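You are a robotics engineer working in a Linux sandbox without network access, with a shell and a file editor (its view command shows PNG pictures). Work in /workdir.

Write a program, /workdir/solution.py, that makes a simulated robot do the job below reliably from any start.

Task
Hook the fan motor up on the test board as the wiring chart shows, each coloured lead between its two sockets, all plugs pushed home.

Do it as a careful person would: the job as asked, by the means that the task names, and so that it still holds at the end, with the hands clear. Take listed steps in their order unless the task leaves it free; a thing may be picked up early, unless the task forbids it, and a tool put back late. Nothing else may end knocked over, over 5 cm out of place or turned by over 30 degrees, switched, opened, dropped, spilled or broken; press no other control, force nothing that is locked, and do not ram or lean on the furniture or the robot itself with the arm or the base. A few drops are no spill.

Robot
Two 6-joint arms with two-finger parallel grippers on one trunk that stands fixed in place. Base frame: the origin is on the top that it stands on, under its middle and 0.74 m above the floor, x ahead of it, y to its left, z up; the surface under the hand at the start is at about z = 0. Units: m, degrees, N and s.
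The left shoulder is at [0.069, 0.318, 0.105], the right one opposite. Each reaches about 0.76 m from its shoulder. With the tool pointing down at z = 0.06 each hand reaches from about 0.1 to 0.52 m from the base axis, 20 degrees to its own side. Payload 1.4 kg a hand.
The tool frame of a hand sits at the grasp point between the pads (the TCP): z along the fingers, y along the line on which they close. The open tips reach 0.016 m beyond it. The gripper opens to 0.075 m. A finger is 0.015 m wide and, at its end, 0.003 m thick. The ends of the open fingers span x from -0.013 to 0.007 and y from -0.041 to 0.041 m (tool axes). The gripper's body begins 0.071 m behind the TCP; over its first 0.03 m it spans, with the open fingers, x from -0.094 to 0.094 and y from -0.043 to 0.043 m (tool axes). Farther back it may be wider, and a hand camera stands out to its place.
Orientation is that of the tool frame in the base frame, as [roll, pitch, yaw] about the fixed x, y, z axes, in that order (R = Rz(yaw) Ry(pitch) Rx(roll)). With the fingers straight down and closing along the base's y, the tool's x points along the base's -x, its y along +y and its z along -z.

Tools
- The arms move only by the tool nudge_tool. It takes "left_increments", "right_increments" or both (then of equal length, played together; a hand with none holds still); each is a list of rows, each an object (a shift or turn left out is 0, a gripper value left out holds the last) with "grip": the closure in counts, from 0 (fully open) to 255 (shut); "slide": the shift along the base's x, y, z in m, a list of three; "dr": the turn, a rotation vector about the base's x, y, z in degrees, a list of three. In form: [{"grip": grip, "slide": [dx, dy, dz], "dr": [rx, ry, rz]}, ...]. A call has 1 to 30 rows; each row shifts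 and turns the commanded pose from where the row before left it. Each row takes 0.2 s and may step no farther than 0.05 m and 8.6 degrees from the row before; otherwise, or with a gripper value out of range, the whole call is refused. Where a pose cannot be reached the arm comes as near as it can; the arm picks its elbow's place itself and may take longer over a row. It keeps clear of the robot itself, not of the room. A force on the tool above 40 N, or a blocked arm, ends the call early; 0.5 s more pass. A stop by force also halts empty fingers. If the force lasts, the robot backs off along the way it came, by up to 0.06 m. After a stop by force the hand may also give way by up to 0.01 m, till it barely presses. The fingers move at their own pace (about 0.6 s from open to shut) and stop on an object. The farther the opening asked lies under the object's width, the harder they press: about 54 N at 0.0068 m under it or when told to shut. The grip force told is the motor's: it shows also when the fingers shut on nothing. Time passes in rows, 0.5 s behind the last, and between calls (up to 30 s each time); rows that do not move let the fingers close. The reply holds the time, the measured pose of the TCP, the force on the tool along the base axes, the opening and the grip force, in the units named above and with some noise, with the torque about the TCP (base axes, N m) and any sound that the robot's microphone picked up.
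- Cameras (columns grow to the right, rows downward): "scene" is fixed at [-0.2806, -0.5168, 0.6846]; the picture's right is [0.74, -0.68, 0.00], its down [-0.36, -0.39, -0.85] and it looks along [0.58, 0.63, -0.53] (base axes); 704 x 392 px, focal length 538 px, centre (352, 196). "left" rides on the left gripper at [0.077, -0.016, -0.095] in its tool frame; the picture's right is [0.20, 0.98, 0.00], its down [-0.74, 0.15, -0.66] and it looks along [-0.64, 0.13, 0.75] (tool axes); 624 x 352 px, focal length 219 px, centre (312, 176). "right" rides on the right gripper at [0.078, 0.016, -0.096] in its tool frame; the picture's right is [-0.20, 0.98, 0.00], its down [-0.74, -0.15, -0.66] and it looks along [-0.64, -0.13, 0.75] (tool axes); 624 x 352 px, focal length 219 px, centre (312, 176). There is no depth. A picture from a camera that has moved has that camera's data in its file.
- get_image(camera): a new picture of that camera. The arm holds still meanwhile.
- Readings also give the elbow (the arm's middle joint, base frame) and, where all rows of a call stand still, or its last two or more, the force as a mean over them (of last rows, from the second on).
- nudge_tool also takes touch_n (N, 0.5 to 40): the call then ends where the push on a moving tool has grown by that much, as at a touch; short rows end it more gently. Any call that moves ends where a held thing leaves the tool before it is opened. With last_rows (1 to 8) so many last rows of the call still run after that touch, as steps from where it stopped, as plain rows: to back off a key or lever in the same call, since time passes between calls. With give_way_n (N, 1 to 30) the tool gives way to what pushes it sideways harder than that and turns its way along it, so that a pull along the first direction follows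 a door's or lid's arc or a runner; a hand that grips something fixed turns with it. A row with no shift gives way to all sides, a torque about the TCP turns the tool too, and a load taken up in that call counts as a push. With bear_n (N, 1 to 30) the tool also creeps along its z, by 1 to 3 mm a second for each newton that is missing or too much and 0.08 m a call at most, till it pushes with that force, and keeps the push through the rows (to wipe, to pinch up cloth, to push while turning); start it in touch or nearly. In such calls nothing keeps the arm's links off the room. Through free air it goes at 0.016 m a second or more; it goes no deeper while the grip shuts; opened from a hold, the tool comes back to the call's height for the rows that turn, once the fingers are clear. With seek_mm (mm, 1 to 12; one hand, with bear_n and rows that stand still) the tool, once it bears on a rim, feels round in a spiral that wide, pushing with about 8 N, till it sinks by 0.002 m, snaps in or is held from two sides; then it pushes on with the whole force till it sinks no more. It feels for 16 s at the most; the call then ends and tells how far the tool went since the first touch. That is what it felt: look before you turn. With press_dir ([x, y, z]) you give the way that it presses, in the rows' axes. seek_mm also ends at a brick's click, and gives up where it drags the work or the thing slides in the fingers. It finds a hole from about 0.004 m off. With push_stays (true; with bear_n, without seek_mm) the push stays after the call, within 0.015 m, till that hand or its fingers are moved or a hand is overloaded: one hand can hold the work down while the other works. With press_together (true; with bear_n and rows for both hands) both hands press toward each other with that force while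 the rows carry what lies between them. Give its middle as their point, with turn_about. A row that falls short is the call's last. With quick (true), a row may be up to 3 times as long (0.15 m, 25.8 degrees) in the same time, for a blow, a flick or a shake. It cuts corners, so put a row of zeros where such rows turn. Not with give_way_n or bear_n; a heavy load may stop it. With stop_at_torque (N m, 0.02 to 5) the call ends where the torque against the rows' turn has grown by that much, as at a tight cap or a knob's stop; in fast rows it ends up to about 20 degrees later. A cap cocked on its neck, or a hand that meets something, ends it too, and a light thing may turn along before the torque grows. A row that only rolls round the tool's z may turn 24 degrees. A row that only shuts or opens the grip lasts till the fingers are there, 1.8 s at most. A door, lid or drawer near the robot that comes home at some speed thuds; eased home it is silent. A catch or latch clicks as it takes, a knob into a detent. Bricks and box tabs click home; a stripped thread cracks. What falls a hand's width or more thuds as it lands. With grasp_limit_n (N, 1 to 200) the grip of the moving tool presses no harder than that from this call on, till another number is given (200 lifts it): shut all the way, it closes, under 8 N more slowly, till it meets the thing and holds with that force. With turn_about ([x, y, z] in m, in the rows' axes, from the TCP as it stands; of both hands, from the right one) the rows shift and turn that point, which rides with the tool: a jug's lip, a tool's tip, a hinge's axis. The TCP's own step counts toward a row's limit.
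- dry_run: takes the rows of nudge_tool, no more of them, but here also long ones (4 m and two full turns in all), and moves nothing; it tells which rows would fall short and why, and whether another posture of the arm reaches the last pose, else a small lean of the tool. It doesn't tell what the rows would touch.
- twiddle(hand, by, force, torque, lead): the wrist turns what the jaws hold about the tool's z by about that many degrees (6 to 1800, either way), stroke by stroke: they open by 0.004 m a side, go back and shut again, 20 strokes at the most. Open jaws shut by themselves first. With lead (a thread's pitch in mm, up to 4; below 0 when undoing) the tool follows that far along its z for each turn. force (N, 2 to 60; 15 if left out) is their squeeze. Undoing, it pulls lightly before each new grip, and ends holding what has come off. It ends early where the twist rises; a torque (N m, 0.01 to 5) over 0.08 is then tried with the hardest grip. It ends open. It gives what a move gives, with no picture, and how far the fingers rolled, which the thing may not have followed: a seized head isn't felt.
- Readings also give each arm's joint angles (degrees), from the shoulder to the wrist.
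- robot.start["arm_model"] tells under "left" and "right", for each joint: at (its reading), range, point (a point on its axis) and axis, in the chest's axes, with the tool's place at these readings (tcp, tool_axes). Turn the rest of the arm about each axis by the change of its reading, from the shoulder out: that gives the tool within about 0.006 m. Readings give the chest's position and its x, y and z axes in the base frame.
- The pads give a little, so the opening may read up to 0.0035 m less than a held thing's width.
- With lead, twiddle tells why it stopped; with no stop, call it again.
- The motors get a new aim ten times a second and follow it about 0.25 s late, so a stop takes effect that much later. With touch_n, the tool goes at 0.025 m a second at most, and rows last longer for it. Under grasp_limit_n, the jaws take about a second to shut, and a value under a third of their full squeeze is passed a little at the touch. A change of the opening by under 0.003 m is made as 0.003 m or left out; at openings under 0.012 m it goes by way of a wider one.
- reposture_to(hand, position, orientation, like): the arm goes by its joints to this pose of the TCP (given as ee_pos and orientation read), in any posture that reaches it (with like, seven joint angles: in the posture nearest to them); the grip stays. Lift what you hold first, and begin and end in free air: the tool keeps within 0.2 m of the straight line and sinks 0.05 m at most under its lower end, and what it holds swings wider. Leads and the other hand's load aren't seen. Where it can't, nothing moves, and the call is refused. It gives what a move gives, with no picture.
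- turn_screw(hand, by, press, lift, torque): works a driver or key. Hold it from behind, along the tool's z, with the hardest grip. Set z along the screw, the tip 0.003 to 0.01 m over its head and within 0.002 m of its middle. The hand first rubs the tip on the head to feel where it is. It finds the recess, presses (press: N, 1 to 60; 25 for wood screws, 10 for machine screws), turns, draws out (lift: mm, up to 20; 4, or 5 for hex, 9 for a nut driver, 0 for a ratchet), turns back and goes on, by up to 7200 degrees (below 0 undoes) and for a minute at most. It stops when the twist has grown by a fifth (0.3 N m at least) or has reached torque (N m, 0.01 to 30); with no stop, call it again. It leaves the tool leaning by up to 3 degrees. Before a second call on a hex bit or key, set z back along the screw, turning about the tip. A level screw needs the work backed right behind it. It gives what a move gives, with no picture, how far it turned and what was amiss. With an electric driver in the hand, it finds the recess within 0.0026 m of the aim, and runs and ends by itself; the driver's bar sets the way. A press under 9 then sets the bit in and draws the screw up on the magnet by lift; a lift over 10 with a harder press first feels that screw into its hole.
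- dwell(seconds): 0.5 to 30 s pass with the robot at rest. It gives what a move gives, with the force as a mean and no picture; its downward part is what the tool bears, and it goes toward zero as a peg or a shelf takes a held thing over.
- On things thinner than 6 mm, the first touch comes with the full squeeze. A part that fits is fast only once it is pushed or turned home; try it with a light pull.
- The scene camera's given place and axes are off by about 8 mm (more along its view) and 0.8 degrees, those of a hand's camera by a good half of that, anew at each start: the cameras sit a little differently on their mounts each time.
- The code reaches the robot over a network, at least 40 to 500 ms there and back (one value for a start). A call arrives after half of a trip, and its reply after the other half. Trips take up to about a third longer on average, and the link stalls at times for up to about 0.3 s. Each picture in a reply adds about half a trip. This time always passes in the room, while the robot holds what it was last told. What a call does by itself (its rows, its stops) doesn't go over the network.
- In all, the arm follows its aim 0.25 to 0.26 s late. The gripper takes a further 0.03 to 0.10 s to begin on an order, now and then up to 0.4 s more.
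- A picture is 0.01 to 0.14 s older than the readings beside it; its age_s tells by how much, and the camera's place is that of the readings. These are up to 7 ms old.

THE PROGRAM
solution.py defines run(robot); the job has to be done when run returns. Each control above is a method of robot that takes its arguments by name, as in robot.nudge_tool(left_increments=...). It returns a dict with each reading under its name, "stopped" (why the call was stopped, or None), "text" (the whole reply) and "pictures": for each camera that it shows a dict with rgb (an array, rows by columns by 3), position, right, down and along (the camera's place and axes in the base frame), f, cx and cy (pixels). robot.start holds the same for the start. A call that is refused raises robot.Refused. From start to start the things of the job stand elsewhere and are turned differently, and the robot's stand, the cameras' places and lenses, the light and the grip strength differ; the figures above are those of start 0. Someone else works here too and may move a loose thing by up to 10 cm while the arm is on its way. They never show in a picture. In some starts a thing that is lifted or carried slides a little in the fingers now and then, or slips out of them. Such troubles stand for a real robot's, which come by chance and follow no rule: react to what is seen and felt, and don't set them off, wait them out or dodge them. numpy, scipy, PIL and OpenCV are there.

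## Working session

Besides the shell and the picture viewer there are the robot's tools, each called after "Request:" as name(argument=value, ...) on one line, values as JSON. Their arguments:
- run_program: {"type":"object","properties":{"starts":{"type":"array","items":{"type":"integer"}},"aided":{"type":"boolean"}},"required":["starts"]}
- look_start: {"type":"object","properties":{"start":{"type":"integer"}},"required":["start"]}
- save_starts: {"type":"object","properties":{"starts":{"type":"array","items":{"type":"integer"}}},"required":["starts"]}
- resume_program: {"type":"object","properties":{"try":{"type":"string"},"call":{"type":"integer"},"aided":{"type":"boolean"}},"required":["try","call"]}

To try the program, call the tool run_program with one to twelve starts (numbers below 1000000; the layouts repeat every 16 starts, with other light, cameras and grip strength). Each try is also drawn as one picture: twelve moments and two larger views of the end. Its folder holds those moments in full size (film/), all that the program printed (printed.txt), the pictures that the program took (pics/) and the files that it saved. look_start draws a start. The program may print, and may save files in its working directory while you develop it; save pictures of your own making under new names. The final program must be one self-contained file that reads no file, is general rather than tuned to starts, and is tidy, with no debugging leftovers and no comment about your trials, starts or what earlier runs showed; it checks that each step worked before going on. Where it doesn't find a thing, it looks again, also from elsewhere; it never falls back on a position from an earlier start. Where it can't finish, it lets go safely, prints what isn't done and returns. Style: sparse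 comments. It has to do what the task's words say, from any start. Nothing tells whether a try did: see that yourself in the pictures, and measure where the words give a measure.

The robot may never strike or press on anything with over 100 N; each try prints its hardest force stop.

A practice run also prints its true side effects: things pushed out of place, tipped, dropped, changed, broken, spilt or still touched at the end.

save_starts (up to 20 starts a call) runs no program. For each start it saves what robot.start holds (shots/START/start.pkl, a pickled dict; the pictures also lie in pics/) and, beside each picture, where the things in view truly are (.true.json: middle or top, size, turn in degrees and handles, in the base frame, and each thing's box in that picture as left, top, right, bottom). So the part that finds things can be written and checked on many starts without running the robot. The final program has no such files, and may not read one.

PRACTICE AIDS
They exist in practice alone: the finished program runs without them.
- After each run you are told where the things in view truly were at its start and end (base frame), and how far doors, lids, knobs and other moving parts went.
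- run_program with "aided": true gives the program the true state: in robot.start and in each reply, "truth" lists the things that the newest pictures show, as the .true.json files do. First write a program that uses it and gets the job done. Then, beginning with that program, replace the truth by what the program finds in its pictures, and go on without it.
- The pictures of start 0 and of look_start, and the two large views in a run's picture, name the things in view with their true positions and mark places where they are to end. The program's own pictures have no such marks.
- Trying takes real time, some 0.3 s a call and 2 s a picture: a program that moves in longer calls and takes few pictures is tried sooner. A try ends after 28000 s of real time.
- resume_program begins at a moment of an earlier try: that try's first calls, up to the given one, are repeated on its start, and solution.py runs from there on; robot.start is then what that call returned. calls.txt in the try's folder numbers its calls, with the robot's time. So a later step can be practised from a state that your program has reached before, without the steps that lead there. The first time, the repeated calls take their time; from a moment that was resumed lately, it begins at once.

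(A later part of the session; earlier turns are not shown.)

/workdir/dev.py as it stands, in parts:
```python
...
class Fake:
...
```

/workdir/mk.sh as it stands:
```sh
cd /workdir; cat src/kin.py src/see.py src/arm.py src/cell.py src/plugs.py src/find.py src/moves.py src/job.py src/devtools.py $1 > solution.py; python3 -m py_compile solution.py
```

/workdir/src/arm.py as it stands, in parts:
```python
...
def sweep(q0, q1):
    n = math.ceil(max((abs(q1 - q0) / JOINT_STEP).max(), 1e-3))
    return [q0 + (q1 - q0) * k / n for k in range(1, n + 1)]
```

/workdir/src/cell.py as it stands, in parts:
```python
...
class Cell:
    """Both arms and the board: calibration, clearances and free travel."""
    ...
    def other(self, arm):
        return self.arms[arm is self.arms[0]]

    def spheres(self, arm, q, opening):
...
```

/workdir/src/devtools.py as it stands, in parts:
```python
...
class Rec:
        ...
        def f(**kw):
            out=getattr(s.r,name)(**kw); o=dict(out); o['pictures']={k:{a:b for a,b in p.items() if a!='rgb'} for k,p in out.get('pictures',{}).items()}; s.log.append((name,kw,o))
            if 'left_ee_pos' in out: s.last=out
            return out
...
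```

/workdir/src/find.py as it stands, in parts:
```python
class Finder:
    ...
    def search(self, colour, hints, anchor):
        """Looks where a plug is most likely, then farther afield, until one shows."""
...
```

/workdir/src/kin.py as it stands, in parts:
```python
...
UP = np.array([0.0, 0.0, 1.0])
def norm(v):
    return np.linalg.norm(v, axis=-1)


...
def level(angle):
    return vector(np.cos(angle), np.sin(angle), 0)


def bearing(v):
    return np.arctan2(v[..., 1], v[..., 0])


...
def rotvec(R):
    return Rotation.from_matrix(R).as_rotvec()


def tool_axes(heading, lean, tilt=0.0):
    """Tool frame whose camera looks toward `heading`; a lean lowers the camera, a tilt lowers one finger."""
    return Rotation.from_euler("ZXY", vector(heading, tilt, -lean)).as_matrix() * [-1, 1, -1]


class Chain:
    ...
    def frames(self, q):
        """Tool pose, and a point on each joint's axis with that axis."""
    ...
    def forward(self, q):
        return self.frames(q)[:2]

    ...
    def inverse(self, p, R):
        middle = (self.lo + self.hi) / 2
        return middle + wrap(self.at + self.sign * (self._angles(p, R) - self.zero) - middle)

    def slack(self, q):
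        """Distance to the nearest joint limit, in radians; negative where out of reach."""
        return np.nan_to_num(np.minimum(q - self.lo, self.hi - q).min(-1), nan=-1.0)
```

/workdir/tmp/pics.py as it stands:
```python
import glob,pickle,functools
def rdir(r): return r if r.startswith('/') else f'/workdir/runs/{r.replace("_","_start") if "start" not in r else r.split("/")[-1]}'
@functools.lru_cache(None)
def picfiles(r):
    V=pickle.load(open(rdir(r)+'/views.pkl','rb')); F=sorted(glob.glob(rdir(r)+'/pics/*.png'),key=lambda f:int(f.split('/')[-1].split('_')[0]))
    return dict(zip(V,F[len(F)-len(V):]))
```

```bash
cd /workdir; ls runs | tail -30; ls tmp/*.py exp; cat tmp/load.py; cat tmp/q13.py
```

```text
021_start4
021_start5
021_start6
021_start9
022_start4
022_start8
023_start0
023_start1
023_start11
023_start3
023_start4
023_start8
024_start0
024_start1
024_start10
024_start3
024_start4
024_start8
025_start100
025_start101
025_start102
025_start103
025_start104
025_start105
025_start106
025_start108
025_start110
025_start111
025_start113
025_start99
tmp/b1.py
tmp/ba.py
tmp/ba2.py
tmp/c1.py
tmp/c2.py
tmp/c3.py
tmp/c4.py
tmp/c5.py
tmp/c6.py
tmp/c7.py
tmp/c8.py
tmp/c9.py
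tmp/data.py
tmp/det.py
tmp/e.py
tmp/e1.py
tmp/ev.py
tmp/g.py
tmp/g1.py
tmp/k.py
tmp/k1.py
tmp/k2.py
tmp/load.py
tmp/p1.py
tmp/p2.py
tmp/p3.py
tmp/p4.py
tmp/p5.py
tmp/p6.py
tmp/pics.py
tmp/q1.py
tmp/q10.py
tmp/q11.py
tmp/q12.py
tmp/q13.py
tmp/q14.py
tmp/q2.py
tmp/q3.py
tmp/q4.py
tmp/q5.py
tmp/q6.py
tmp/q7.py
tmp/q8.py
tmp/q9.py
tmp/sub.py
tmp/t1.py
tmp/t2.py
tmp/t3.py
tmp/t4.py
tmp/t5.py
tmp/t6.py
tmp/t7.py
tmp/t8.py
tmp/t9.py

exp:
e1.py
e10.py
e11.py
e12.py
e13.py
e14.py
e15.py
e2.py
e3.py
e4.py
e5.py
e6.py
e7.py
e8.py
e9.py
j1.py
j2.py
j3.py
s1.py
exec(open('/workdir/dev.py').read()); loadsrc('see','arm','cell','plugs','find','moves','job','devtools'); exec(open('/workdir/tmp/pics.py').read())
class Run:
    def __init__(s,r):
        s.r=r; s.d=rdir(r); s.log=pickle.load(open(s.d+'/log.pkl','rb')); s.V=pickle.load(open(s.d+'/views.pkl','rb')); s.E=pickle.load(open(s.d+'/events.pkl','rb'))
        s.cks=sorted(int(f.split('/c')[-1][:-4]) for f in glob.glob(s.d+'/c[0-9]*.pkl'))
    def job(s,call=1e9): return restore(Fake(s.log),f'{s.d}/c{max([c for c in s.cks if c<=call] or s.cks[:1])}.pkl')
    def view(s,k):
        v=View.__new__(View); v.__dict__.update(s.V[k]); v.rgb=cv2.imread(picfiles(s.r)[k])[...,::-1].copy(); v.log=np.log(v.rgb.astype(np.float32)+8); return v
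    def scene(s,k):
        job=s.job(k); cell=job.cell; v=s.view(k); arm=cell.arms[v.side=='right']; o=cell.other(arm); o.q,o.opening=v.other; cell.boxes=v.boxes
        return Scene(cell,arm,v)
def draw(sc,plugs,im=None):
    im=sc.view.rgb.copy() if im is None else im
    for p in plugs:
        for d,col in ((0,(255,0,0)),(0.017,(0,255,0)),(0.055,(0,0,255))): cv2.circle(im,tuple((sc.view.project(p.at(d))-.5).round().astype(int).tolist()),1,col,-1)
    return im
exec(open('/workdir/tmp/load.py').read())
import re
for d in sorted(glob.glob(f'/workdir/runs/{sys.argv[1]}*')):
    r=Run(d); cell=r.job().cell; last=None
    say={int(l.split()[0][1:]):l for l in open(r.d+'/say.txt') if l.startswith('#')}
    for k,(n,kw,o) in enumerate(r.log):
        if 'would meet' not in o.get('text',''): continue
        arm=cell.arms['right_increments' in kw]; oth=cell.other(arm); arm.note(o); oth.note(o); arm.held=None
        if last is not None and abs(last-arm.q).max()<.15: continue
        last=arm.q
        c,rad=cell.spheres(arm,arm.q,arm.opening); c2,r2=cell.spheres(oth,oth.q,oth.opening)
        g=norm(c[:,None]-c2)-rad[:,None]-r2; i,j=np.unravel_index(g.argmin(),g.shape)
        pole=norm(c[:,:2])-rad; m=re.search(r'meet ([^;]*); short by ([0-9.]+)',o['text'])
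        print(d[-3:],k,arm.side[0],say.get(k,'a b c ?').split()[3][-12:],m[1][4:9],m[2],'p',(arm.read[0]*1000).round().astype(int),'q',np.degrees(arm.q).round().astype(int),f'| oth {g.min()*1000:.0f} s{i}-{j} | pole {pole.min()*1000:.0f} s{pole.argmin()} z{c[pole.argmin(),2]*1000:.0f}')
```

```bash
cd /workdir && cat dev.py | head -60; cat sim.py | head -80; grep -rh "dry_run" runs/*/calls.txt | head -3; cat tmp/ev.py
```

```text
import pickle, json, glob, os, sys
exec(open('/workdir/src/kin.py').read())
np.set_printoptions(precision=4,suppress=True,linewidth=160)
def loadpic(f):
    f=f[:-4] if f.endswith('.png') else f
    d=json.load(open(f+'.json')); d={k:(np.array(v) if isinstance(v,list) else v) for k,v in d.items()}
    d['rgb']=cv2.imread(f+'.png')[...,::-1].copy(); return d
def proj(p,X):
    d=np.asarray(X)-p['position']; z=d@p['along']
    return np.stack([p['cx']+p['f']*(d@p['right'])/z,p['cy']+p['f']*(d@p['down'])/z],-1)
def rect(p,z,x0,x1,y0,y1,res):
    xs=np.arange(x1,x0,-res); ys=np.arange(y1,y0,-res)
    X=np.stack(np.broadcast_arrays(xs[:,None],ys[None,:],z),-1)
    uv=(proj(p,X)-0.5).astype(np.float32)
    uv[(X-p['position'])@p['along']<0.01]=-10
    return cv2.remap(p['rgb'],uv[...,0],uv[...,1],cv2.INTER_CUBIC)
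def save(f,im): cv2.imwrite(f,np.ascontiguousarray(im[...,::-1]))
def grid(ims,cols):
    ims=list(ims)
    while len(ims)%cols: ims.append(ims[0]*0)
    return np.vstack([np.hstack(ims[i:i+cols]) for i in range(0,len(ims),cols)])
def loadsrc(*names):
    for n in names: exec(open(f'/workdir/src/{n}.py').read(),globals())
class Fake:
    Refused=Exception
    def __init__(s,log): s.start=log[0][2]; s.log=log
def viewof(arm,pic):
    arm.robot=type('R',(),{'get_image':lambda s,camera:{'pictures':{camera:pic}}})()
    return arm.look()
# kinematic stand-in for the robot (dev only)
import copy
class Sim:
    Refused=type('Refused',(Exception,),{})
    def __init__(s,start):
        s.start=pickle.load(open(f'/workdir/shots/{start}/start.pkl','rb')); s.t=0; s.n=0
        s.pose={k:(np.array(s.start[k+'_ee_pos']),Rotation.from_euler('xyz',s.start[k+'_orientation'],degrees=True).as_matrix()) for k in('left','right')}
        s.pose0=dict(s.pose); s.op={'left':.075,'right':.075}; s.trace=[]
    def nudge_tool(s,**kw):
        for k in s.pose:
            rows=kw.get(k+'_increments',[]); assert len(rows)<=30
            for r in rows:
                p,R=s.pose[k]; assert np.linalg.norm(r.get('slide',[0]))<=.05 and np.linalg.norm(r.get('dr',[0]))<=8.6
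                s.pose[k]=p+r.get('slide',0),rot(np.radians(r.get('dr',[0,0,0])))@R; s.t+=.2; s.trace.append((k,*s.pose[k]))
                if 'grip' in r: s.op[k]=max(.012,.075*(1-r['grip']/255))
        s.t+=.8; s.n+=1; out={k:v for k,v in s.start.items() if k not in('pictures','arm_model')}; out['time_s']=round(s.t,1); out['text']=''; out['stopped']=None
        for k,(p,R) in s.pose.items(): out[k+'_ee_pos']=p; out[k+'_orientation']=Rotation.from_matrix(R).as_euler('xyz',degrees=True); out[k+'_opening']=s.op[k]
        return out
    def get_image(s,camera):
        s.t+=.3; pic=dict(s.start['pictures'][camera])
        if camera!='scene':
            (p0,R0),(p,R)=s.pose0[camera],s.pose[camera]; M=R@R0.T
            pic['position']=p+M@(np.array(pic['position'])-p0)
            for k in('right','down','along'): pic[k]=M@np.array(pic[k])
        return {'pictures':{camera:pic}}
import sys,glob,pickle,numpy as np
for d in sorted(glob.glob(f'/workdir/runs/{sys.argv[1]}*')):
    E=pickle.load(open(d+'/events.pkl','rb')); print('##',d.split('/')[-1]); line=''; bad=False; col=None
    def flush():
        if line and (bad or len(sys.argv)>2): print(line)
    for e in E:
        k=e['kind']
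        if k=='connect': flush(); line=f"{e['call']} {e['colour'][:3]}"; bad=False; n=0
        elif k=='take': line+=' '+e['plug'].replace('yaw ','y').replace('pitch ','p').replace('  ',' ').replace('  ',' ').replace('[ ','[')
        elif k=='fetched': line+=f" {e['side'][0]}{np.degrees(e['angle']):.0f}>{e['name']}"
        elif k=='gauge': line+=f" g{np.degrees(e['angle']):.0f}"
        elif k=='land': n+=1
        elif k=='entered': line+=f" L{n-1}{'' if e['ok'] else 'x'}"; bad|=n>4; n=0
        elif k=='seated': line+=' OK' if e['snap'] else ' ok-nosnap'; bad|=not e['snap']
        elif k=='put_down': line+=' put'
        elif k=='setback': line+=f" !{e['call']} {e['why'].replace('the ','')[:60]}"; bad=True
        elif k=='note': line+=' '+e['text']
    flush()
```

```bash
cd /workdir && cat > exp/d1.py <<'EOF'
def run(robot):
    cell=Cell(robot); rng=np.random.default_rng(1); data=[]; t0=time.time()
    def rows_of(arm,path):
        rows=[]; p0,R0=arm.read
        for q in path:
            p,R=arm.chain.forward(q); rows.append({'slide':(p-p0).tolist(),'dr':np.degrees(rotvec(R@R0.T)).tolist()}); p0,R0=p,R
        return rows
    def probe(arm,q,kind):
        path=arm.q+(q-arm.q)*np.linspace(0,1,31)[1:,None]
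        try: out=robot.dry_run(**{arm.side+'_increments':rows_of(arm,path)})
        except robot.Refused as e: out={'text':'REF '+str(e)}
        o=cell.other(arm)
        data.append(dict(side=arm.side,path=path,text=out['text'],kind=kind,oq=o.q,op=arm.opening,oop=o.opening))
    def target(arm,lo,hi,ok):
        while True:
            p=rng.uniform(lo,hi); R=tool_axes(bearing(p-arm.chain.base)+rng.uniform(-2,2),rng.uniform(-.8,.8),rng.uniform(-.35,.35))
            q=arm.chain.inverse(p,R)
            if arm.chain.slack(q)>.02 and ok(p,q): return q
    def goto(arm,heading,r=.3,z=.2,lean=.3,grip=None):
        p=arm.chain.base+r*level(heading)+z*UP
        arm.run(sweep(arm.want,arm.chain.inverse(p,tool_axes(heading,lean))),grip,hold=1)
    L,Rr=cell.arms
    for arm in cell.arms: goto(arm,0)
    for arm,s in ((L,1),(Rr,-1)):
        goto(cell.other(arm),-s*.5)
        for grip in (.075,.026):
            goto(arm,-s*.2,grip=grip)
            for k in range(220):
                probe(arm,target(arm,[0.0,s*.2-.3,.02],[.3,s*.2+.3,.25],lambda p,q:norm((p-arm.chain.base)[:2])<.24 or norm(p[:2])<.22),'self')
        for h,r,z,lean in ((0,.24,.2,.5),(0.4,.24,.2,.5),(0,.2,.3,.0)):
            goto(cell.other(arm),h*s,r,z,lean); goto(arm,-s*.2)
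            for k in range(70):
                probe(arm,target(arm,[0.1,-s*.2-.15,.03],[.45,-s*.2+.15,.4],lambda p,q:True),'other')
    pickle.dump((robot.start['arm_model'],data),open('dry.pkl','wb'))
    for d in [d for d in data if 'meet' in d['text']][:2]+data[:1]: print(d['text'][:900])
    print(len(data),sum('meet' in d['text'] for d in data),time.time()-t0)
EOF
sh mk.sh exp/d1.py
```

```text
(no output)
```

Request:
run_program(starts=[8], aided=true)

```text
start 8: the program ran to its end; ended at 261 s after 1320 calls; force stops 0; side effects: none; picture: runs/026_start8/film.png
truly, at the start (base frame, m): brown patch lead middle [0.34, 0.397, 0.003]; brown banana plug middle [0.315, 0.284, 0.007], turned -8.0 degrees; brown banana plug middle [0.352, 0.282, 0.007], turned -176.0 degrees; blue patch lead middle [0.184, -0.321, 0.003]; blue banana plug middle [0.174, -0.206, 0.007], turned -178.0 degrees; blue banana plug middle [0.212, -0.209, 0.007], turned -6.0 degrees; white patch lead middle [0.502, 0.38, 0.003]; white banana plug middle [0.495, 0.265, 0.007], turned 1.0 degrees; white banana plug middle [0.533, 0.268, 0.007], turned -166.0 degrees; yellow patch lead middle [0.467, -0.339, 0.003]; yellow banana plug middle [0.509, -0.231, 0.007], turned 153.0 degrees; yellow banana plug middle [0.542, -0.25, 0.007], turned -32.0 degrees; red patch lead middle [0.192, 0.284, 0.003]; red banana plug middle [0.151, 0.176, 0.007], turned -12.0 degrees; red banana plug middle [0.188, 0.168, 0.007], turned 170.0 degrees; black patch lead middle [0.428, 0.429, 0.003]
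truly, at the end (base frame, m): brown patch lead middle [0.34, 0.397, 0.003]; brown banana plug middle [0.315, 0.284, 0.007], turned -8.0 degrees; brown banana plug middle [0.352, 0.282, 0.007], turned -176.0 degrees; blue patch lead middle [0.184, -0.321, 0.003]; blue banana plug middle [0.174, -0.206, 0.007], turned -178.0 degrees; blue banana plug middle [0.212, -0.209, 0.007], turned -6.0 degrees; white patch lead middle [0.502, 0.38, 0.003]; white banana plug middle [0.495, 0.265, 0.007], turned 1.0 degrees; white banana plug middle [0.533, 0.268, 0.007], turned -166.0 degrees; yellow patch lead middle [0.467, -0.339, 0.003]; yellow banana plug middle [0.509, -0.231, 0.007], turned 153.0 degrees; yellow banana plug middle [0.542, -0.25, 0.007], turned -32.0 degrees; red patch lead middle [0.192, 0.284, 0.003]; red banana plug middle [0.151, 0.176, 0.007], turned -12.0 degrees; red banana plug middle [0.188, 0.168, 0.007], turned 170.0 degrees; black patch lead middle [0.428, 0.429, 0.003]
left hand would fall short: row 30 (row 30: the arm would meet the robot's body; short by 0.013 m and 1.0 degrees; no clear posture reaches the last pose from here; it does with the tool turned by [-1.0, 13.0, -7.0] degrees about the base axes)
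left hand would fall short: row 26, 27, 28, 29, 30 (row 26: the arm would meet the robot's body; short by 0.008 m and 2.0 degrees; no clear posture reaches the last pose from here)
every row is in reach
1300 298 275.3025543689728
```

```bash
cd /workdir && cat > tmp/d2.py <<'EOF'
exec(open('/workdir/tmp/load.py').read())
import re,collections
model,data=pickle.load(open('/workdir/runs/026_start8/dry.pkl','rb'))
st=pickle.load(open('/workdir/shots/8/start.pkl','rb')); st['arm_model']=model
cell=Cell(Fake([(0,0,st)])); cell.board=np.array([5,0,0.])
arms={a.side:a for a in cell.arms}
hit=[];free=[]
for d in data:
    m=re.search(r'\(row (\d+): ([^;]*); short by ([0-9.]+) m and ([0-9.]+)',d['text']); n=int(m[1]) if m else 31
    if m: hit.append(dict(d,why=m[2],q=d['path'][n-1],prev=d['path'][max(n-2,0)],short=float(m[3]),n=n))
    free+= [dict(d,q=q) for q in d['path'][max(n-8,0):n-1:2]]
if __name__=='__main__' and len(sys.argv)>1:
    print(collections.Counter((h['why'],h['kind']) for h in hit),len(free))
    for h in [h for h in hit if 'body' in h['why'] and h['side']=='left'][:60]:
        a=arms[h['side']]; p,R,pts=a.frames(h['q'],error=np.zeros(24)); c,r=cell.spheres(a,h['q'],h['op'])
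        pole=norm(c[:,:2])-r; bs=norm(c[:-4]-a.chain.base-.04*UP)-r[:-4]
        up=np.min([norm(c[:-8]-c[k])-r[:-8] for k in(-4,-3,-2,-1)],0)
        print(h['op'].__round__(2),(p*1000).round().astype(int),np.degrees(h['q']).round().astype(int),f"pole {pole.min()*1000:.0f} s{pole.argmin()} z{c[pole.argmin(),2]*1000:.0f} | base {bs.min()*1000:.0f} s{bs.argmin()} | up {up.min()*1000:.0f} s{up.argmin()} | sh {h['short']}")
EOF
OMP_NUM_THREADS=1 python3 tmp/d2.py 1; python3 -c "
import pickle
m,d=pickle.load(open('/workdir/runs/026_start8/dry.pkl','rb')); print(m['left'])"
```

```text
Counter({("the arm would meet the robot's body", 'self'): 215, ('the arm would meet the other arm', 'other'): 80, ("the arm would meet the robot's body", 'other'): 3}) 5200
0.07 [ 82 -96 169] [ 90  10  86  58 110  52] pole -12 s18 z210 | base 287 s24 | up 229 s22 | sh 0.013
0.07 [87 18 98] [ 94  19  92  78 100 -26] pole -5 s27 z331 | base 260 s1 | up 143 s17 | sh 0.008
0.07 [152 371  88] [-66 -41 140  71  80  35] pole 115 s24 z304 | base 87 s2 | up 41 s12 | sh 0.007
0.07 [174 219 134] [ 18 -47 133  68  71 -17] pole 219 s11 z200 | base 119 s18 | up 34 s17 | sh 0.004
0.07 [164 374  57] [-33 -15 134  66  90  -6] pole 231 s24 z361 | base 115 s17 | up 30 s17 | sh 0.011
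0.07 [ 51  32 151] [ 91 -15 113  57  82 -25] pole 6 s9 z245 | base 206 s17 | up 138 s17 | sh 0.005
0.07 [ 73 187  63] [ 56 -12 136  71  74   7] pole 122 s7 z117 | base 90 s2 | up 23 s18 | sh 0.013
0.07 [74 -2 81] [ 93  22  90  74 104  15] pole -1 s27 z323 | base 248 s18 | up 143 s18 | sh 0.01
0.07 [ 56 104  48] [ 80  12 116  70  78   6] pole 26 s7 z93 | base 169 s18 | up 88 s18 | sh 0.005
0.07 [ 86 396 129] [-97 -42 130  82  87  40] pole 120 s24 z302 | base 97 s2 | up 48 s2 | sh 0.004
0.07 [146 329 135] [-44 -48 130  82  73 -13] pole 146 s24 z283 | base 120 s2 | up 32 s17 | sh 0.007
0.07 [142 -44  57] [ 97  19 108  47 123 -60] pole -11 s27 z277 | base 275 s11 | up 205 s22 | sh 0.017
0.07 [160 419 137] [-67 -49 134  62  72  -9] pole 91 s24 z278 | base 112 s18 | up 42 s17 | sh 0.004
0.07 [ 82 174  84] [104 -37 139  67 116  29] pole 87 s7 z154 | base 90 s18 | up 25 s18 | sh 0.005
0.07 [150 380  95] [-39 -48 139  75 107  77] pole 161 s24 z283 | base 90 s4 | up 37 s12 | sh 0.01
0.07 [160 255  43] [ 42   0 133  70 102   2] pole 212 s11 z86 | base 96 s1 | up 26 s17 | sh 0.008
0.07 [ 73 412 117] [-61 -36 131  76 106   4] pole 137 s24 z319 | base 120 s1 | up 26 s17 | sh 0.007
0.07 [174 312 103] [-43 -37 137  76  75  37] pole 165 s24 z316 | base 88 s2 | up 45 s12 | sh 0.003
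0.07 [ 51 212  96] [ 65 -20 133  82  77  13] pole 113 s7 z144 | base 71 s2 | up 36 s18 | sh 0.012
0.07 [135 270 132] [  1 -51 131  83  75 -22] pole 237 s11 z200 | base 119 s2 | up 30 s17 | sh 0.006
0.07 [142 246 104] [ 72  -5 130  87 106 -20] pole 104 s22 z276 | base 76 s1 | up 43 s3 | sh 0.006
0.07 [123 196  96] [ 39 -57 143  71  62 -68] pole 184 s9 z188 | base 99 s11 | up 40 s11 | sh 0.009
0.07 [127 208 112] [ 71 -40 134  74 105  11] pole 138 s7 z184 | base 121 s17 | up 21 s18 | sh 0.004
0.07 [ 61 -45  52] [ 97  11 109  56 119 108] pole -26 s22 z290 | base 265 s8 | up 204 s22 | sh 0.01
0.07 [ 57 -19 100] [ 93  25  81  81  87 -32] pole -0 s11 z170 | base 287 s24 | up 156 s17 | sh 0.015
0.07 [ 96 177 101] [ 71 -61 144  67 100  56] pole 147 s11 z178 | base 99 s12 | up 36 s12 | sh 0.008
0.07 [ 49 -39 101] [ 94   1 110  45  86 -32] pole -0 s22 z337 | base 242 s17 | up 194 s17 | sh 0.015
0.07 [107 197  94] [ 90 -37 137  76  94 -51] pole 116 s23 z262 | base 82 s1 | up 45 s11 | sh 0.006
0.07 [176 343  97] [ 30 -22 138  83 110 -63] pole 246 s27 z309 | base 94 s5 | up 41 s5 | sh 0.004
0.07 [ 51 106 118] [ 96   3 106  82  97   9] pole -17 s22 z344 | base 203 s2 | up 84 s18 | sh 0.012
0.07 [106 -52 107] [ 93  17  91  68  99 -72] pole -1 s7 z154 | base 287 s24 | up 224 s22 | sh 0.003
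0.07 [ 57 399  75] [-84  -6 130  78  97   8] pole 253 s24 z367 | base 98 s1 | up 31 s18 | sh 0.006
0.07 [ 23 -41 142] [107   6  97  58 119  22] pole -18 s22 z370 | base 257 s18 | up 184 s18 | sh 0.018
0.07 [100 -72 161] [105  25  80  82 126 -73] pole -22 s27 z342 | base 287 s24 | up 210 s11 | sh 0.014
0.07 [134 397  50] [-74 -12 137  72  88  64] pole 226 s24 z363 | base 78 s2 | up 53 s12 | sh 0.007
0.07 [ 45 -71 120] [102  18  87  66  99 -56] pole -28 s27 z354 | base 287 s24 | up 229 s22 | sh 0.007
0.07 [76  5 54] [ 76 -12 137  22  69  -8] pole 26 s5 z114 | base 156 s17 | up 130 s17 | sh 0.005
0.07 [132 242  72] [  2   0 134  81  79  31] pole 230 s17 z198 | base 56 s2 | up 41 s4 | sh 0.009
0.07 [ 84 120 103] [102  -3 118  75 109 -10] pole -12 s23 z242 | base 164 s1 | up 79 s17 | sh 0.004
0.07 [103 422  78] [-84 -21 133  70  75 -20] pole 185 s24 z351 | base 119 s17 | up 32 s17 | sh 0.007
0.07 [ 88 186  78] [ 37 -25 140  76  77  59] pole 136 s17 z196 | base 78 s4 | up 38 s6 | sh 0.003
0.07 [ 15 223  57] [138 -30 143  70 105  24] pole 127 s8 z143 | base 91 s0 | up 11 s18 | sh 0.011
0.07 [143 357 115] [ 15 -18 133  86 114 -11] pole 260 s28 z105 | base 82 s1 | up 35 s17 | sh 0.006
0.07 [106 180  81] [ 41 -38 141  70  57 -55] pole 154 s7 z193 | base 87 s17 | up 36 s17 | sh 0.008
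0.07 [ 57  63 125] [107 -16 121  62 101 -54] pole 2 s8 z207 | base 199 s11 | up 149 s11 | sh 0.007
0.07 [158  18  57] [ 93  16 113  56 121 -47] pole -4 s22 z253 | base 232 s11 | up 182 s17 | sh 0.007
0.07 [106 128  35] [ 69 -20 141  48  79 -19] pole 73 s7 z127 | base 87 s17 | up 40 s17 | sh 0.01
0.07 [ 85 160  37] [ 38  -1 141  61  62  24] pole 138 s1 z37 | base 91 s12 | up 61 s18 | sh 0.01
0.07 [ 76 -41  26] [ 80   8 121  27  75   4] pole 27 s11 z101 | base 207 s18 | up 185 s18 | sh 0.006
0.07 [ 70 382 105] [-56 -20 131  85 105   8] pole 196 s24 z353 | base 82 s1 | up 26 s18 | sh 0.012
0.07 [ 21 216 131] [138 -43 130  84  94 -36] pole 153 s8 z213 | base 94 s1 | up 43 s1 | sh 0.009
0.07 [ 46 218  82] [ 89  -5 130  82  84  -1] pole 43 s22 z273 | base 80 s2 | up 33 s18 | sh 0.004
0.07 [197 462  40] [-72 -31 153  28  56 -18] pole 145 s24 z331 | base 70 s17 | up 58 s17 | sh 0.004
0.07 [ 60 172  78] [123 -25 138  70 107 -32] pole 77 s8 z138 | base 92 s3 | up 52 s11 | sh 0.007
0.07 [ 65 188  61] [ 96 -22 138  70 105  38] pole 69 s23 z221 | base 99 s2 | up 49 s18 | sh 0.005
0.07 [ 74 396 111] [-66 -50 136  77  90 -35] pole 88 s24 z273 | base 89 s1 | up 46 s3 | sh 0.011
0.07 [88 34 48] [87 24 97 73 93 -9] pole 21 s5 z79 | base 225 s17 | up 128 s17 | sh 0.008
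0.07 [ 45 -52  94] [ 93  27  77  77  83 -36] pole 5 s27 z337 | base 286 s24 | up 179 s17 | sh 0.01
0.07 [198 275 149] [-10 -55 133  67  68 -21] pole 241 s30 z181 | base 113 s17 | up 38 s17 | sh 0.004
0.07 [ 74 406  73] [-67 -14 133  74 102   7] pole 216 s24 z361 | base 101 s1 | up 23 s18 | sh 0.005
{'at': [0.49, 25.09, 0.0, 76.28, 78.99, 89.52, 0.76], 'range': [[-148.0, 173.0], [-88.0, 118.0], [0.0, 0.0], [2.0, 175.0], [-88.0, 88.0], [2.0, 178.0], [-118.0, 118.0]], 'point': [[0.06, 0.3, -0.0409], [0.08, 0.2998, 0.0], [0.08, 0.2998, 0.0], [0.192, 0.2988, 0.2391], [0.444, 0.2967, 0.2496], [0.483, 0.2964, 0.1754], [0.4433, 0.2964, 0.1403]], 'axis': [[0.0, 0.0, -1.0], [0.0086, 1.0, 0.0], [0.0, 0.0, 0.0], [0.0086, 1.0, 0.0], [0.0086, 1.0, 0.0], [0.9999, -0.0086, -0.0064], [0.0064, 0.0083, 0.9999]], 'slides': [False, False, False, False, False, False, False], 'tcp': [0.3984, 0.2951, 0.0096], 'tool_axes': [[-1.0, -0.0046, 0.0065], [-0.0047, 1.0, -0.0083], [-0.0064, -0.0083, -0.9999]]}
```

View /workdir/runs/026_start8/film.png

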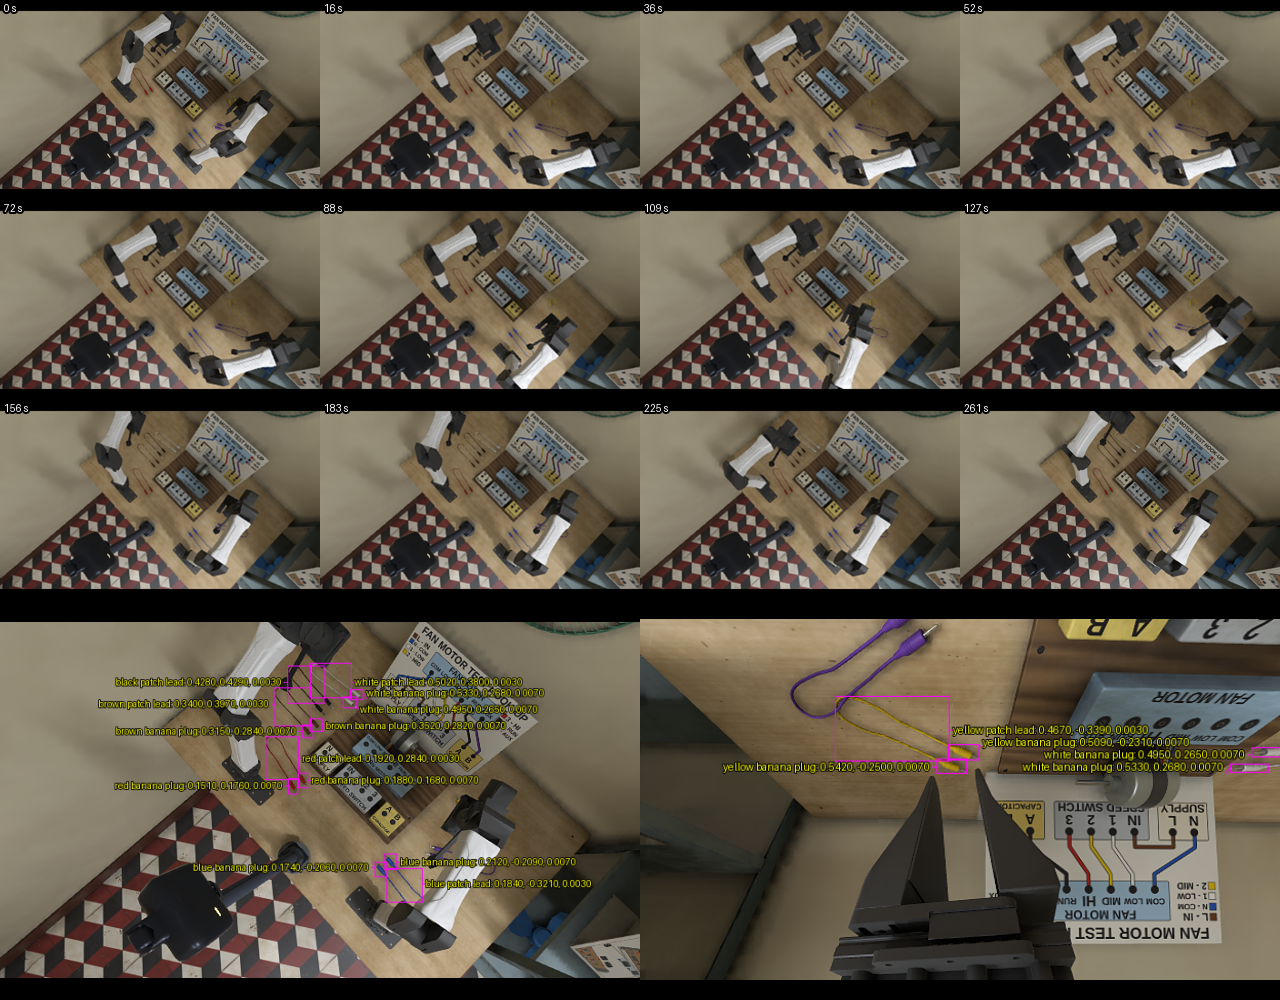

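```bash
cd /workdir && cat > tmp/d3.py <<'EOF'
exec(open('/workdir/tmp/d2.py').read())
from scipy.optimize import minimize
def selfgap(a,q,op):
    c,r=cell.spheres(a,q,op); g=[(norm(c[...,:2])-r-.075).min(-1),norm(c[...,-11,:2]-a.chain.base[:2])-.08]
    g.append(np.min([(norm(c[...,:-8,:]-own)-r[:-8]-.055).min(-1) for own in np.moveaxis(c[...,-4:-1,None,:],-3,0)],0))
    g.append(np.min([(norm(c[...,:-8,:]-b.chain.base-.04*UP)-r[:-8]-.055).min(-1) for b in cell.arms],0))
    return np.array(g)
B=[h for h in hit if 'body' in h['why']]
G=np.array([selfgap(arms[h['side']],h['q'],h['op']) for h in B])*1000
sh=np.array([h['short'] for h in B])*1000
m=G.min(0 if 0 else 1); print('hit gap pct',np.percentile(m,[0,10,50,75,90,97,100]).round())
for k in range(4): s=G.argmin(1)==k; print(k,s.sum(),np.percentile(m[s],[10,50,90,100]).round() if s.any() else '')
for i in np.argsort(-m)[:25]:
    h=B[i]; a=arms[h['side']]; p,R=a.chain.forward(h['q']); print(h['side'][0],(p*1000).round().astype(int),np.degrees(h['q']).round().astype(int),G[i].round(),sh[i])
F=[f for f in free if f['kind']=='self']
m=np.array([selfgap(arms[h['side']],h['q'],h['op']).min() for h in F])*1000; print('free',np.percentile(m,[0,1,5,10,20,50]).round())
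O=[h for h in hit if 'other' in h['why']]; out=[]
for h in O:
    a=arms[h['side']]; c,r=cell.spheres(a,h['q'],h['op']); c2,r2=cell.spheres(cell.other(a),h['oq'],h['oop'])
    g=norm(c[:,None]-c2)-r[:,None]-r2; out.append((round(g.min()*1000),*np.unravel_index(g.argmin(),g.shape),round(h['short']*1000)))
print([tuple(map(int,o)) for o in sorted(out)[::-1][:25]], np.percentile([o[0] for o in out],[0,10,50,90]))
EOF
OMP_NUM_THREADS=1 python3 tmp/d3.py
```

```text
hit gap pct [-118.  -88.  -27.  -15.   -8.    4.   29.]
0 82 [-100.  -76.  -36.    9.]
1 2 [-36. -27. -18. -16.]
2 134 [-32. -17.  -5.  29.]
3 0 
l [ 49 426  31] [-59   8 136  69 106 -46] [205. 130.  29.  47.] 11.0
l [139 381  22] [-93   5 143  64  71  43] [205. 104.  11.  32.] 5.0
r [  47 -419   67] [-85 -16 133  72  89 -36] [134. 101.  10.  51.] 12.0
l [ 50 172  30] [110 -23 145  65  86 -84] [ 9. 68. 13. 43.] 11.0
r [ 101 -153   39] [ 26 -12 149  54  56  36] [78. 80.  7. 18.] 10.0
l [ 85 160  37] [ 38  -1 141  61  62  24] [ 63. 113.   6.  36.] 10.0
r [ 117 -383   31] [-82  -6 140  69  86  49] [179. 101.   5.  25.] 8.0
l [197 462  40] [-72 -31 153  28  56 -18] [70. 79.  3. 15.] 4.0
l [207 309  26] [-16 -51 158  47  68 -50] [152.  18.   2.   7.] 3.0
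r [106 199  51] [78 43 65 50 69 -7] [  1. 399. 216.  41.] 15.0
r [ 179 -402   57] [-18 -20 139  58 107 -19] [158.  97.  -1.  57.] 10.0
l [ 86 425  29] [-44 -34 153  67 129 107] [94. 29. -1. 19.] 13.0
l [134 397  50] [-74 -12 137  72  88  64] [151. 100.  -2.  23.] 7.0
l [ 60 172  78] [123 -25 138  70 107 -32] [ 2. 74. -3. 37.] 7.0
r [ 161 -487   75] [-68 -40 147  36  76 -21] [42. 67. -4. 34.] 12.0
r [  57 -407   71] [-72 -29 139  71  94 -35] [78. 61. -4. 22.] 9.0
r [  58 -437   34] [-89  -9 136  61  85 -23] [164. 120.  -5.  52.] 9.0
r [  66 -450   52] [-86 -40 147  57 105  64] [38. 41. -5. 36.] 12.0
l [ 65 188  61] [ 96 -22 138  70 105  38] [-6. 80. -6. 44.] 5.0
r [ 127 -241   73] [ 24 -31 140  75  90  39] [116.  50.  -7.  21.] 4.0
l [ 86 396 129] [-97 -42 130  82  87  40] [45. 19. -7. 42.] 4.0
r [ 153 -304  122] [ 14 -39 130  82  91 -31] [171.  29.  -7.  39.] 6.0
r [ 100 -451   41] [-66 -10 134  59  98  -5] [161. 126.  -8.  52.] 8.0
r [ 127 -449   86] [-75 -28 134  61  77 -15] [84. 86. -8. 58.] 6.0
l [ 16 378  93] [-120  -42  137   82   76  -71] [95. 17. -9. 28.] 9.0
free [-117.  -82.  -51.  -30.  -10.   23.]
[(34, 14, 25, 7), (20, 23, 11, 16), (18, 23, 12, 14), (18, 23, 8, 5), (17, 23, 12, 7), (17, 23, 6, 12), (17, 23, 5, 16), (16, 23, 5, 17), (15, 23, 12, 6), (14, 23, 31, 15), (14, 23, 7, 14), (14, 23, 3, 11), (13, 23, 12, 9), (12, 23, 7, 13), (11, 23, 8, 11), (11, 23, 5, 19), (10, 23, 8, 4), (10, 23, 8, 3), (9, 23, 17, 20), (9, 23, 8, 12), (9, 7, 3, 13), (8, 23, 8, 12), (8, 7, 3, 9), (6, 23, 30, 4), (5, 23, 30, 10)] [-30.  -18.    0.5  15.1]
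```

```bash
cd /workdir && cat > tmp/d4.py <<'EOF'
exec(open('/workdir/tmp/d2.py').read())
from scipy.optimize import minimize
B=[h for h in hit if 'body' in h['why']]
def geo(L):
    out=[]
    for h in L:
        a=arms[h['side']]; p,R,pts,ax=a.chain.frames(h['q']); out.append((p,R,pts))
    return [np.array(x) for x in zip(*out)]
B=[h for h in B if h['q'][2]>2.2 and norm(arms[h['side']].chain.forward(h['q'])[0][:2])>.17]
F=[f for f in free if f['q'][2]>2.1 and norm(arms[f['side']].chain.forward(f['q'])[0][:2])>.17]
gb,gf=geo(B),geo(F); sh=np.array([h['short'] for h in B]); print(len(B),len(F))
def dist(g,z0,z1,x,t0,t1):
    p,R,pts=g; A=p[:,None]+np.linspace(z0,z1,8)[:,None]*R[:,None,:,2]+x*R[:,None,:,0]
    U=pts[:,None,1]+np.linspace(t0,t1,12)[:,None]*(pts[:,None,2]-pts[:,None,1])
    return norm(A[:,:,None]-U[:,None]).min((1,2))
for z0,z1,x,t0,t1 in((0,-.16,0,0,1),(-.05,-.16,0,0,1),(-.08,-.16,0,0,1),(0,-.16,-.044,0,1),(-.08,-.16,-.044,0,1),(-.05,-.16,-.044,-.3,1),(0,-.16,-.044,-.3,1)):
    b,f=dist(gb,z0,z1,x,t0,t1),dist(gf,z0,z1,x,t0,t1); th=np.percentile(b,97)
    print(z0,z1,x,t0,t1,np.percentile(b*1000,[3,25,50,75,97,100]).round(),'free below',(f<th).mean().round(2))
print('q2 of hits',np.percentile(np.degrees([h['q'][2] for h in B]),[0,5,25,50,75]).round())
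import itertools
Q=np.degrees([h['q'] for h in B]); QF=np.degrees([h['q'] for h in F])
for lo in range(20,90,8):
    s=(Q[:,3]>=lo)&(Q[:,3]<lo+8); t=(QF[:,3]>=lo)&(QF[:,3]<lo+8)
    print('q3',lo,'hits q2',np.sort(Q[s,2]).round().astype(int)[:12],'free max',np.sort(QF[t,2]).round().astype(int)[-6:])
EOF
OMP_NUM_THREADS=1 python3 tmp/d4.py
```

```text
137 1350
0 -0.16 0 0 1 [ 54.  78.  95. 112. 138. 143.] free below 0.5
-0.05 -0.16 0 0 1 [ 67.  85.  99. 113. 138. 143.] free below 0.45
-0.08 -0.16 0 0 1 [ 78.  97. 110. 120. 138. 143.] free below 0.36
0 -0.16 -0.044 0 1 [ 90. 106. 125. 149. 182. 186.] free below 0.63
-0.08 -0.16 -0.044 0 1 [103. 123. 139. 157. 182. 186.] free below 0.55
-0.05 -0.16 -0.044 -0.3 1 [ 91. 107. 125. 146. 175. 181.] free below 0.55
0 -0.16 -0.044 -0.3 1 [ 68.  89. 109. 131. 170. 180.] free below 0.6
q2 of hits [127. 130. 133. 136. 140.]
q3 20 hits q2 [153] free max [126 126]
q3 28 hits q2 [] free max [144 145 146 147 150 151]
q3 36 hits q2 [142 144 145 147] free max [148 149 150 150 151 155]
q3 44 hits q2 [138 140 158] free max [150 151 151 151 152 156]
q3 52 hits q2 [134 137 138 138 138 138 139 139 147 149] free max [147 148 149 150 153 155]
q3 60 hits q2 [132 133 133 134 134 134 135 135 135 135 136 136] free max [147 148 148 148 150 152]
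q3 68 hits q2 [128 130 131 132 132 133 133 133 133 133 133 133] free max [143 144 144 144 146 149]
q3 76 hits q2 [127 129 130 130 130 130 130 130 130 131 131 131] free max [140 141 142 142 144 148]
q3 84 hits q2 [130 131 131 132 133 136 137 142] free max [134 134 136 136 138 140]
```

```bash
cd /workdir && cat > tmp/d5.py <<'EOF'
import pickle,glob,collections,re
C=collections.Counter(); ex={}
for d in sorted(glob.glob('/workdir/runs/025*')):
    log=pickle.load(open(d+'/log.pkl','rb'))
    for k,(n,kw,o) in enumerate(log):
        if n!='nudge_tool': continue
        for l in o['text'].split('\n'):
            if any(l.startswith(p) for p in ('time_s','left_','right_','chest','left joints allow','right joints allow')): continue
            key=re.sub(r'[-0-9.]+|left|right','#',l)[:150]; C[key]+=1; ex[key]=(d[-3:],k,l[:330],o['stopped'],len(kw.get('left_increments',kw.get('right_increments'))))
for k,v in C.most_common(22): print(v,ex[k])
EOF
python3 tmp/d5.py
```

```text
1460 ('106', 858, 'stops so far: 1, the hardest at 40 N', None, 20)
182 ('t99', 633, 'heard: snap', None, 2)
36 ('t99', 691, "right hand out of reach, approached as far as the arm can: row 1 (row 1: the arm would meet the robot's body; short by 0.038 m and 3.0 degrees)", None, 15)
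27 ('t99', 564, 'heard: pop', None, 11)
19 ('111', 533, 'left hand out of reach, approached as far as the arm can: row 3 (row 3: the arm would meet the other arm; short by 0.006 m and 1.0 degrees)', None, 7)
6 ('106', 246, 'stopped in row 11 (left hand): the held thing left the tool; the commanded pose is now the measured one', 'stopped in row 11 (left hand): the held thing left the tool; the commanded pose is now the measured one', 11)
5 ('106', 89, 'stopped in row 8 (left hand): the force on the tool passed its limit at 40 N (the readings are from after the stop); the commanded pose is now the measured one', 'stopped in row 8 (left hand): the force on the tool passed its limit at 40 N (the readings are from after the stop); the commanded pose is now the measured one', 11)
2 ('108', 66, 'heard: thud', None, 27)
1 ('105', 551, 'the left forearm leant on something, up to 8 N', None, 30)
```

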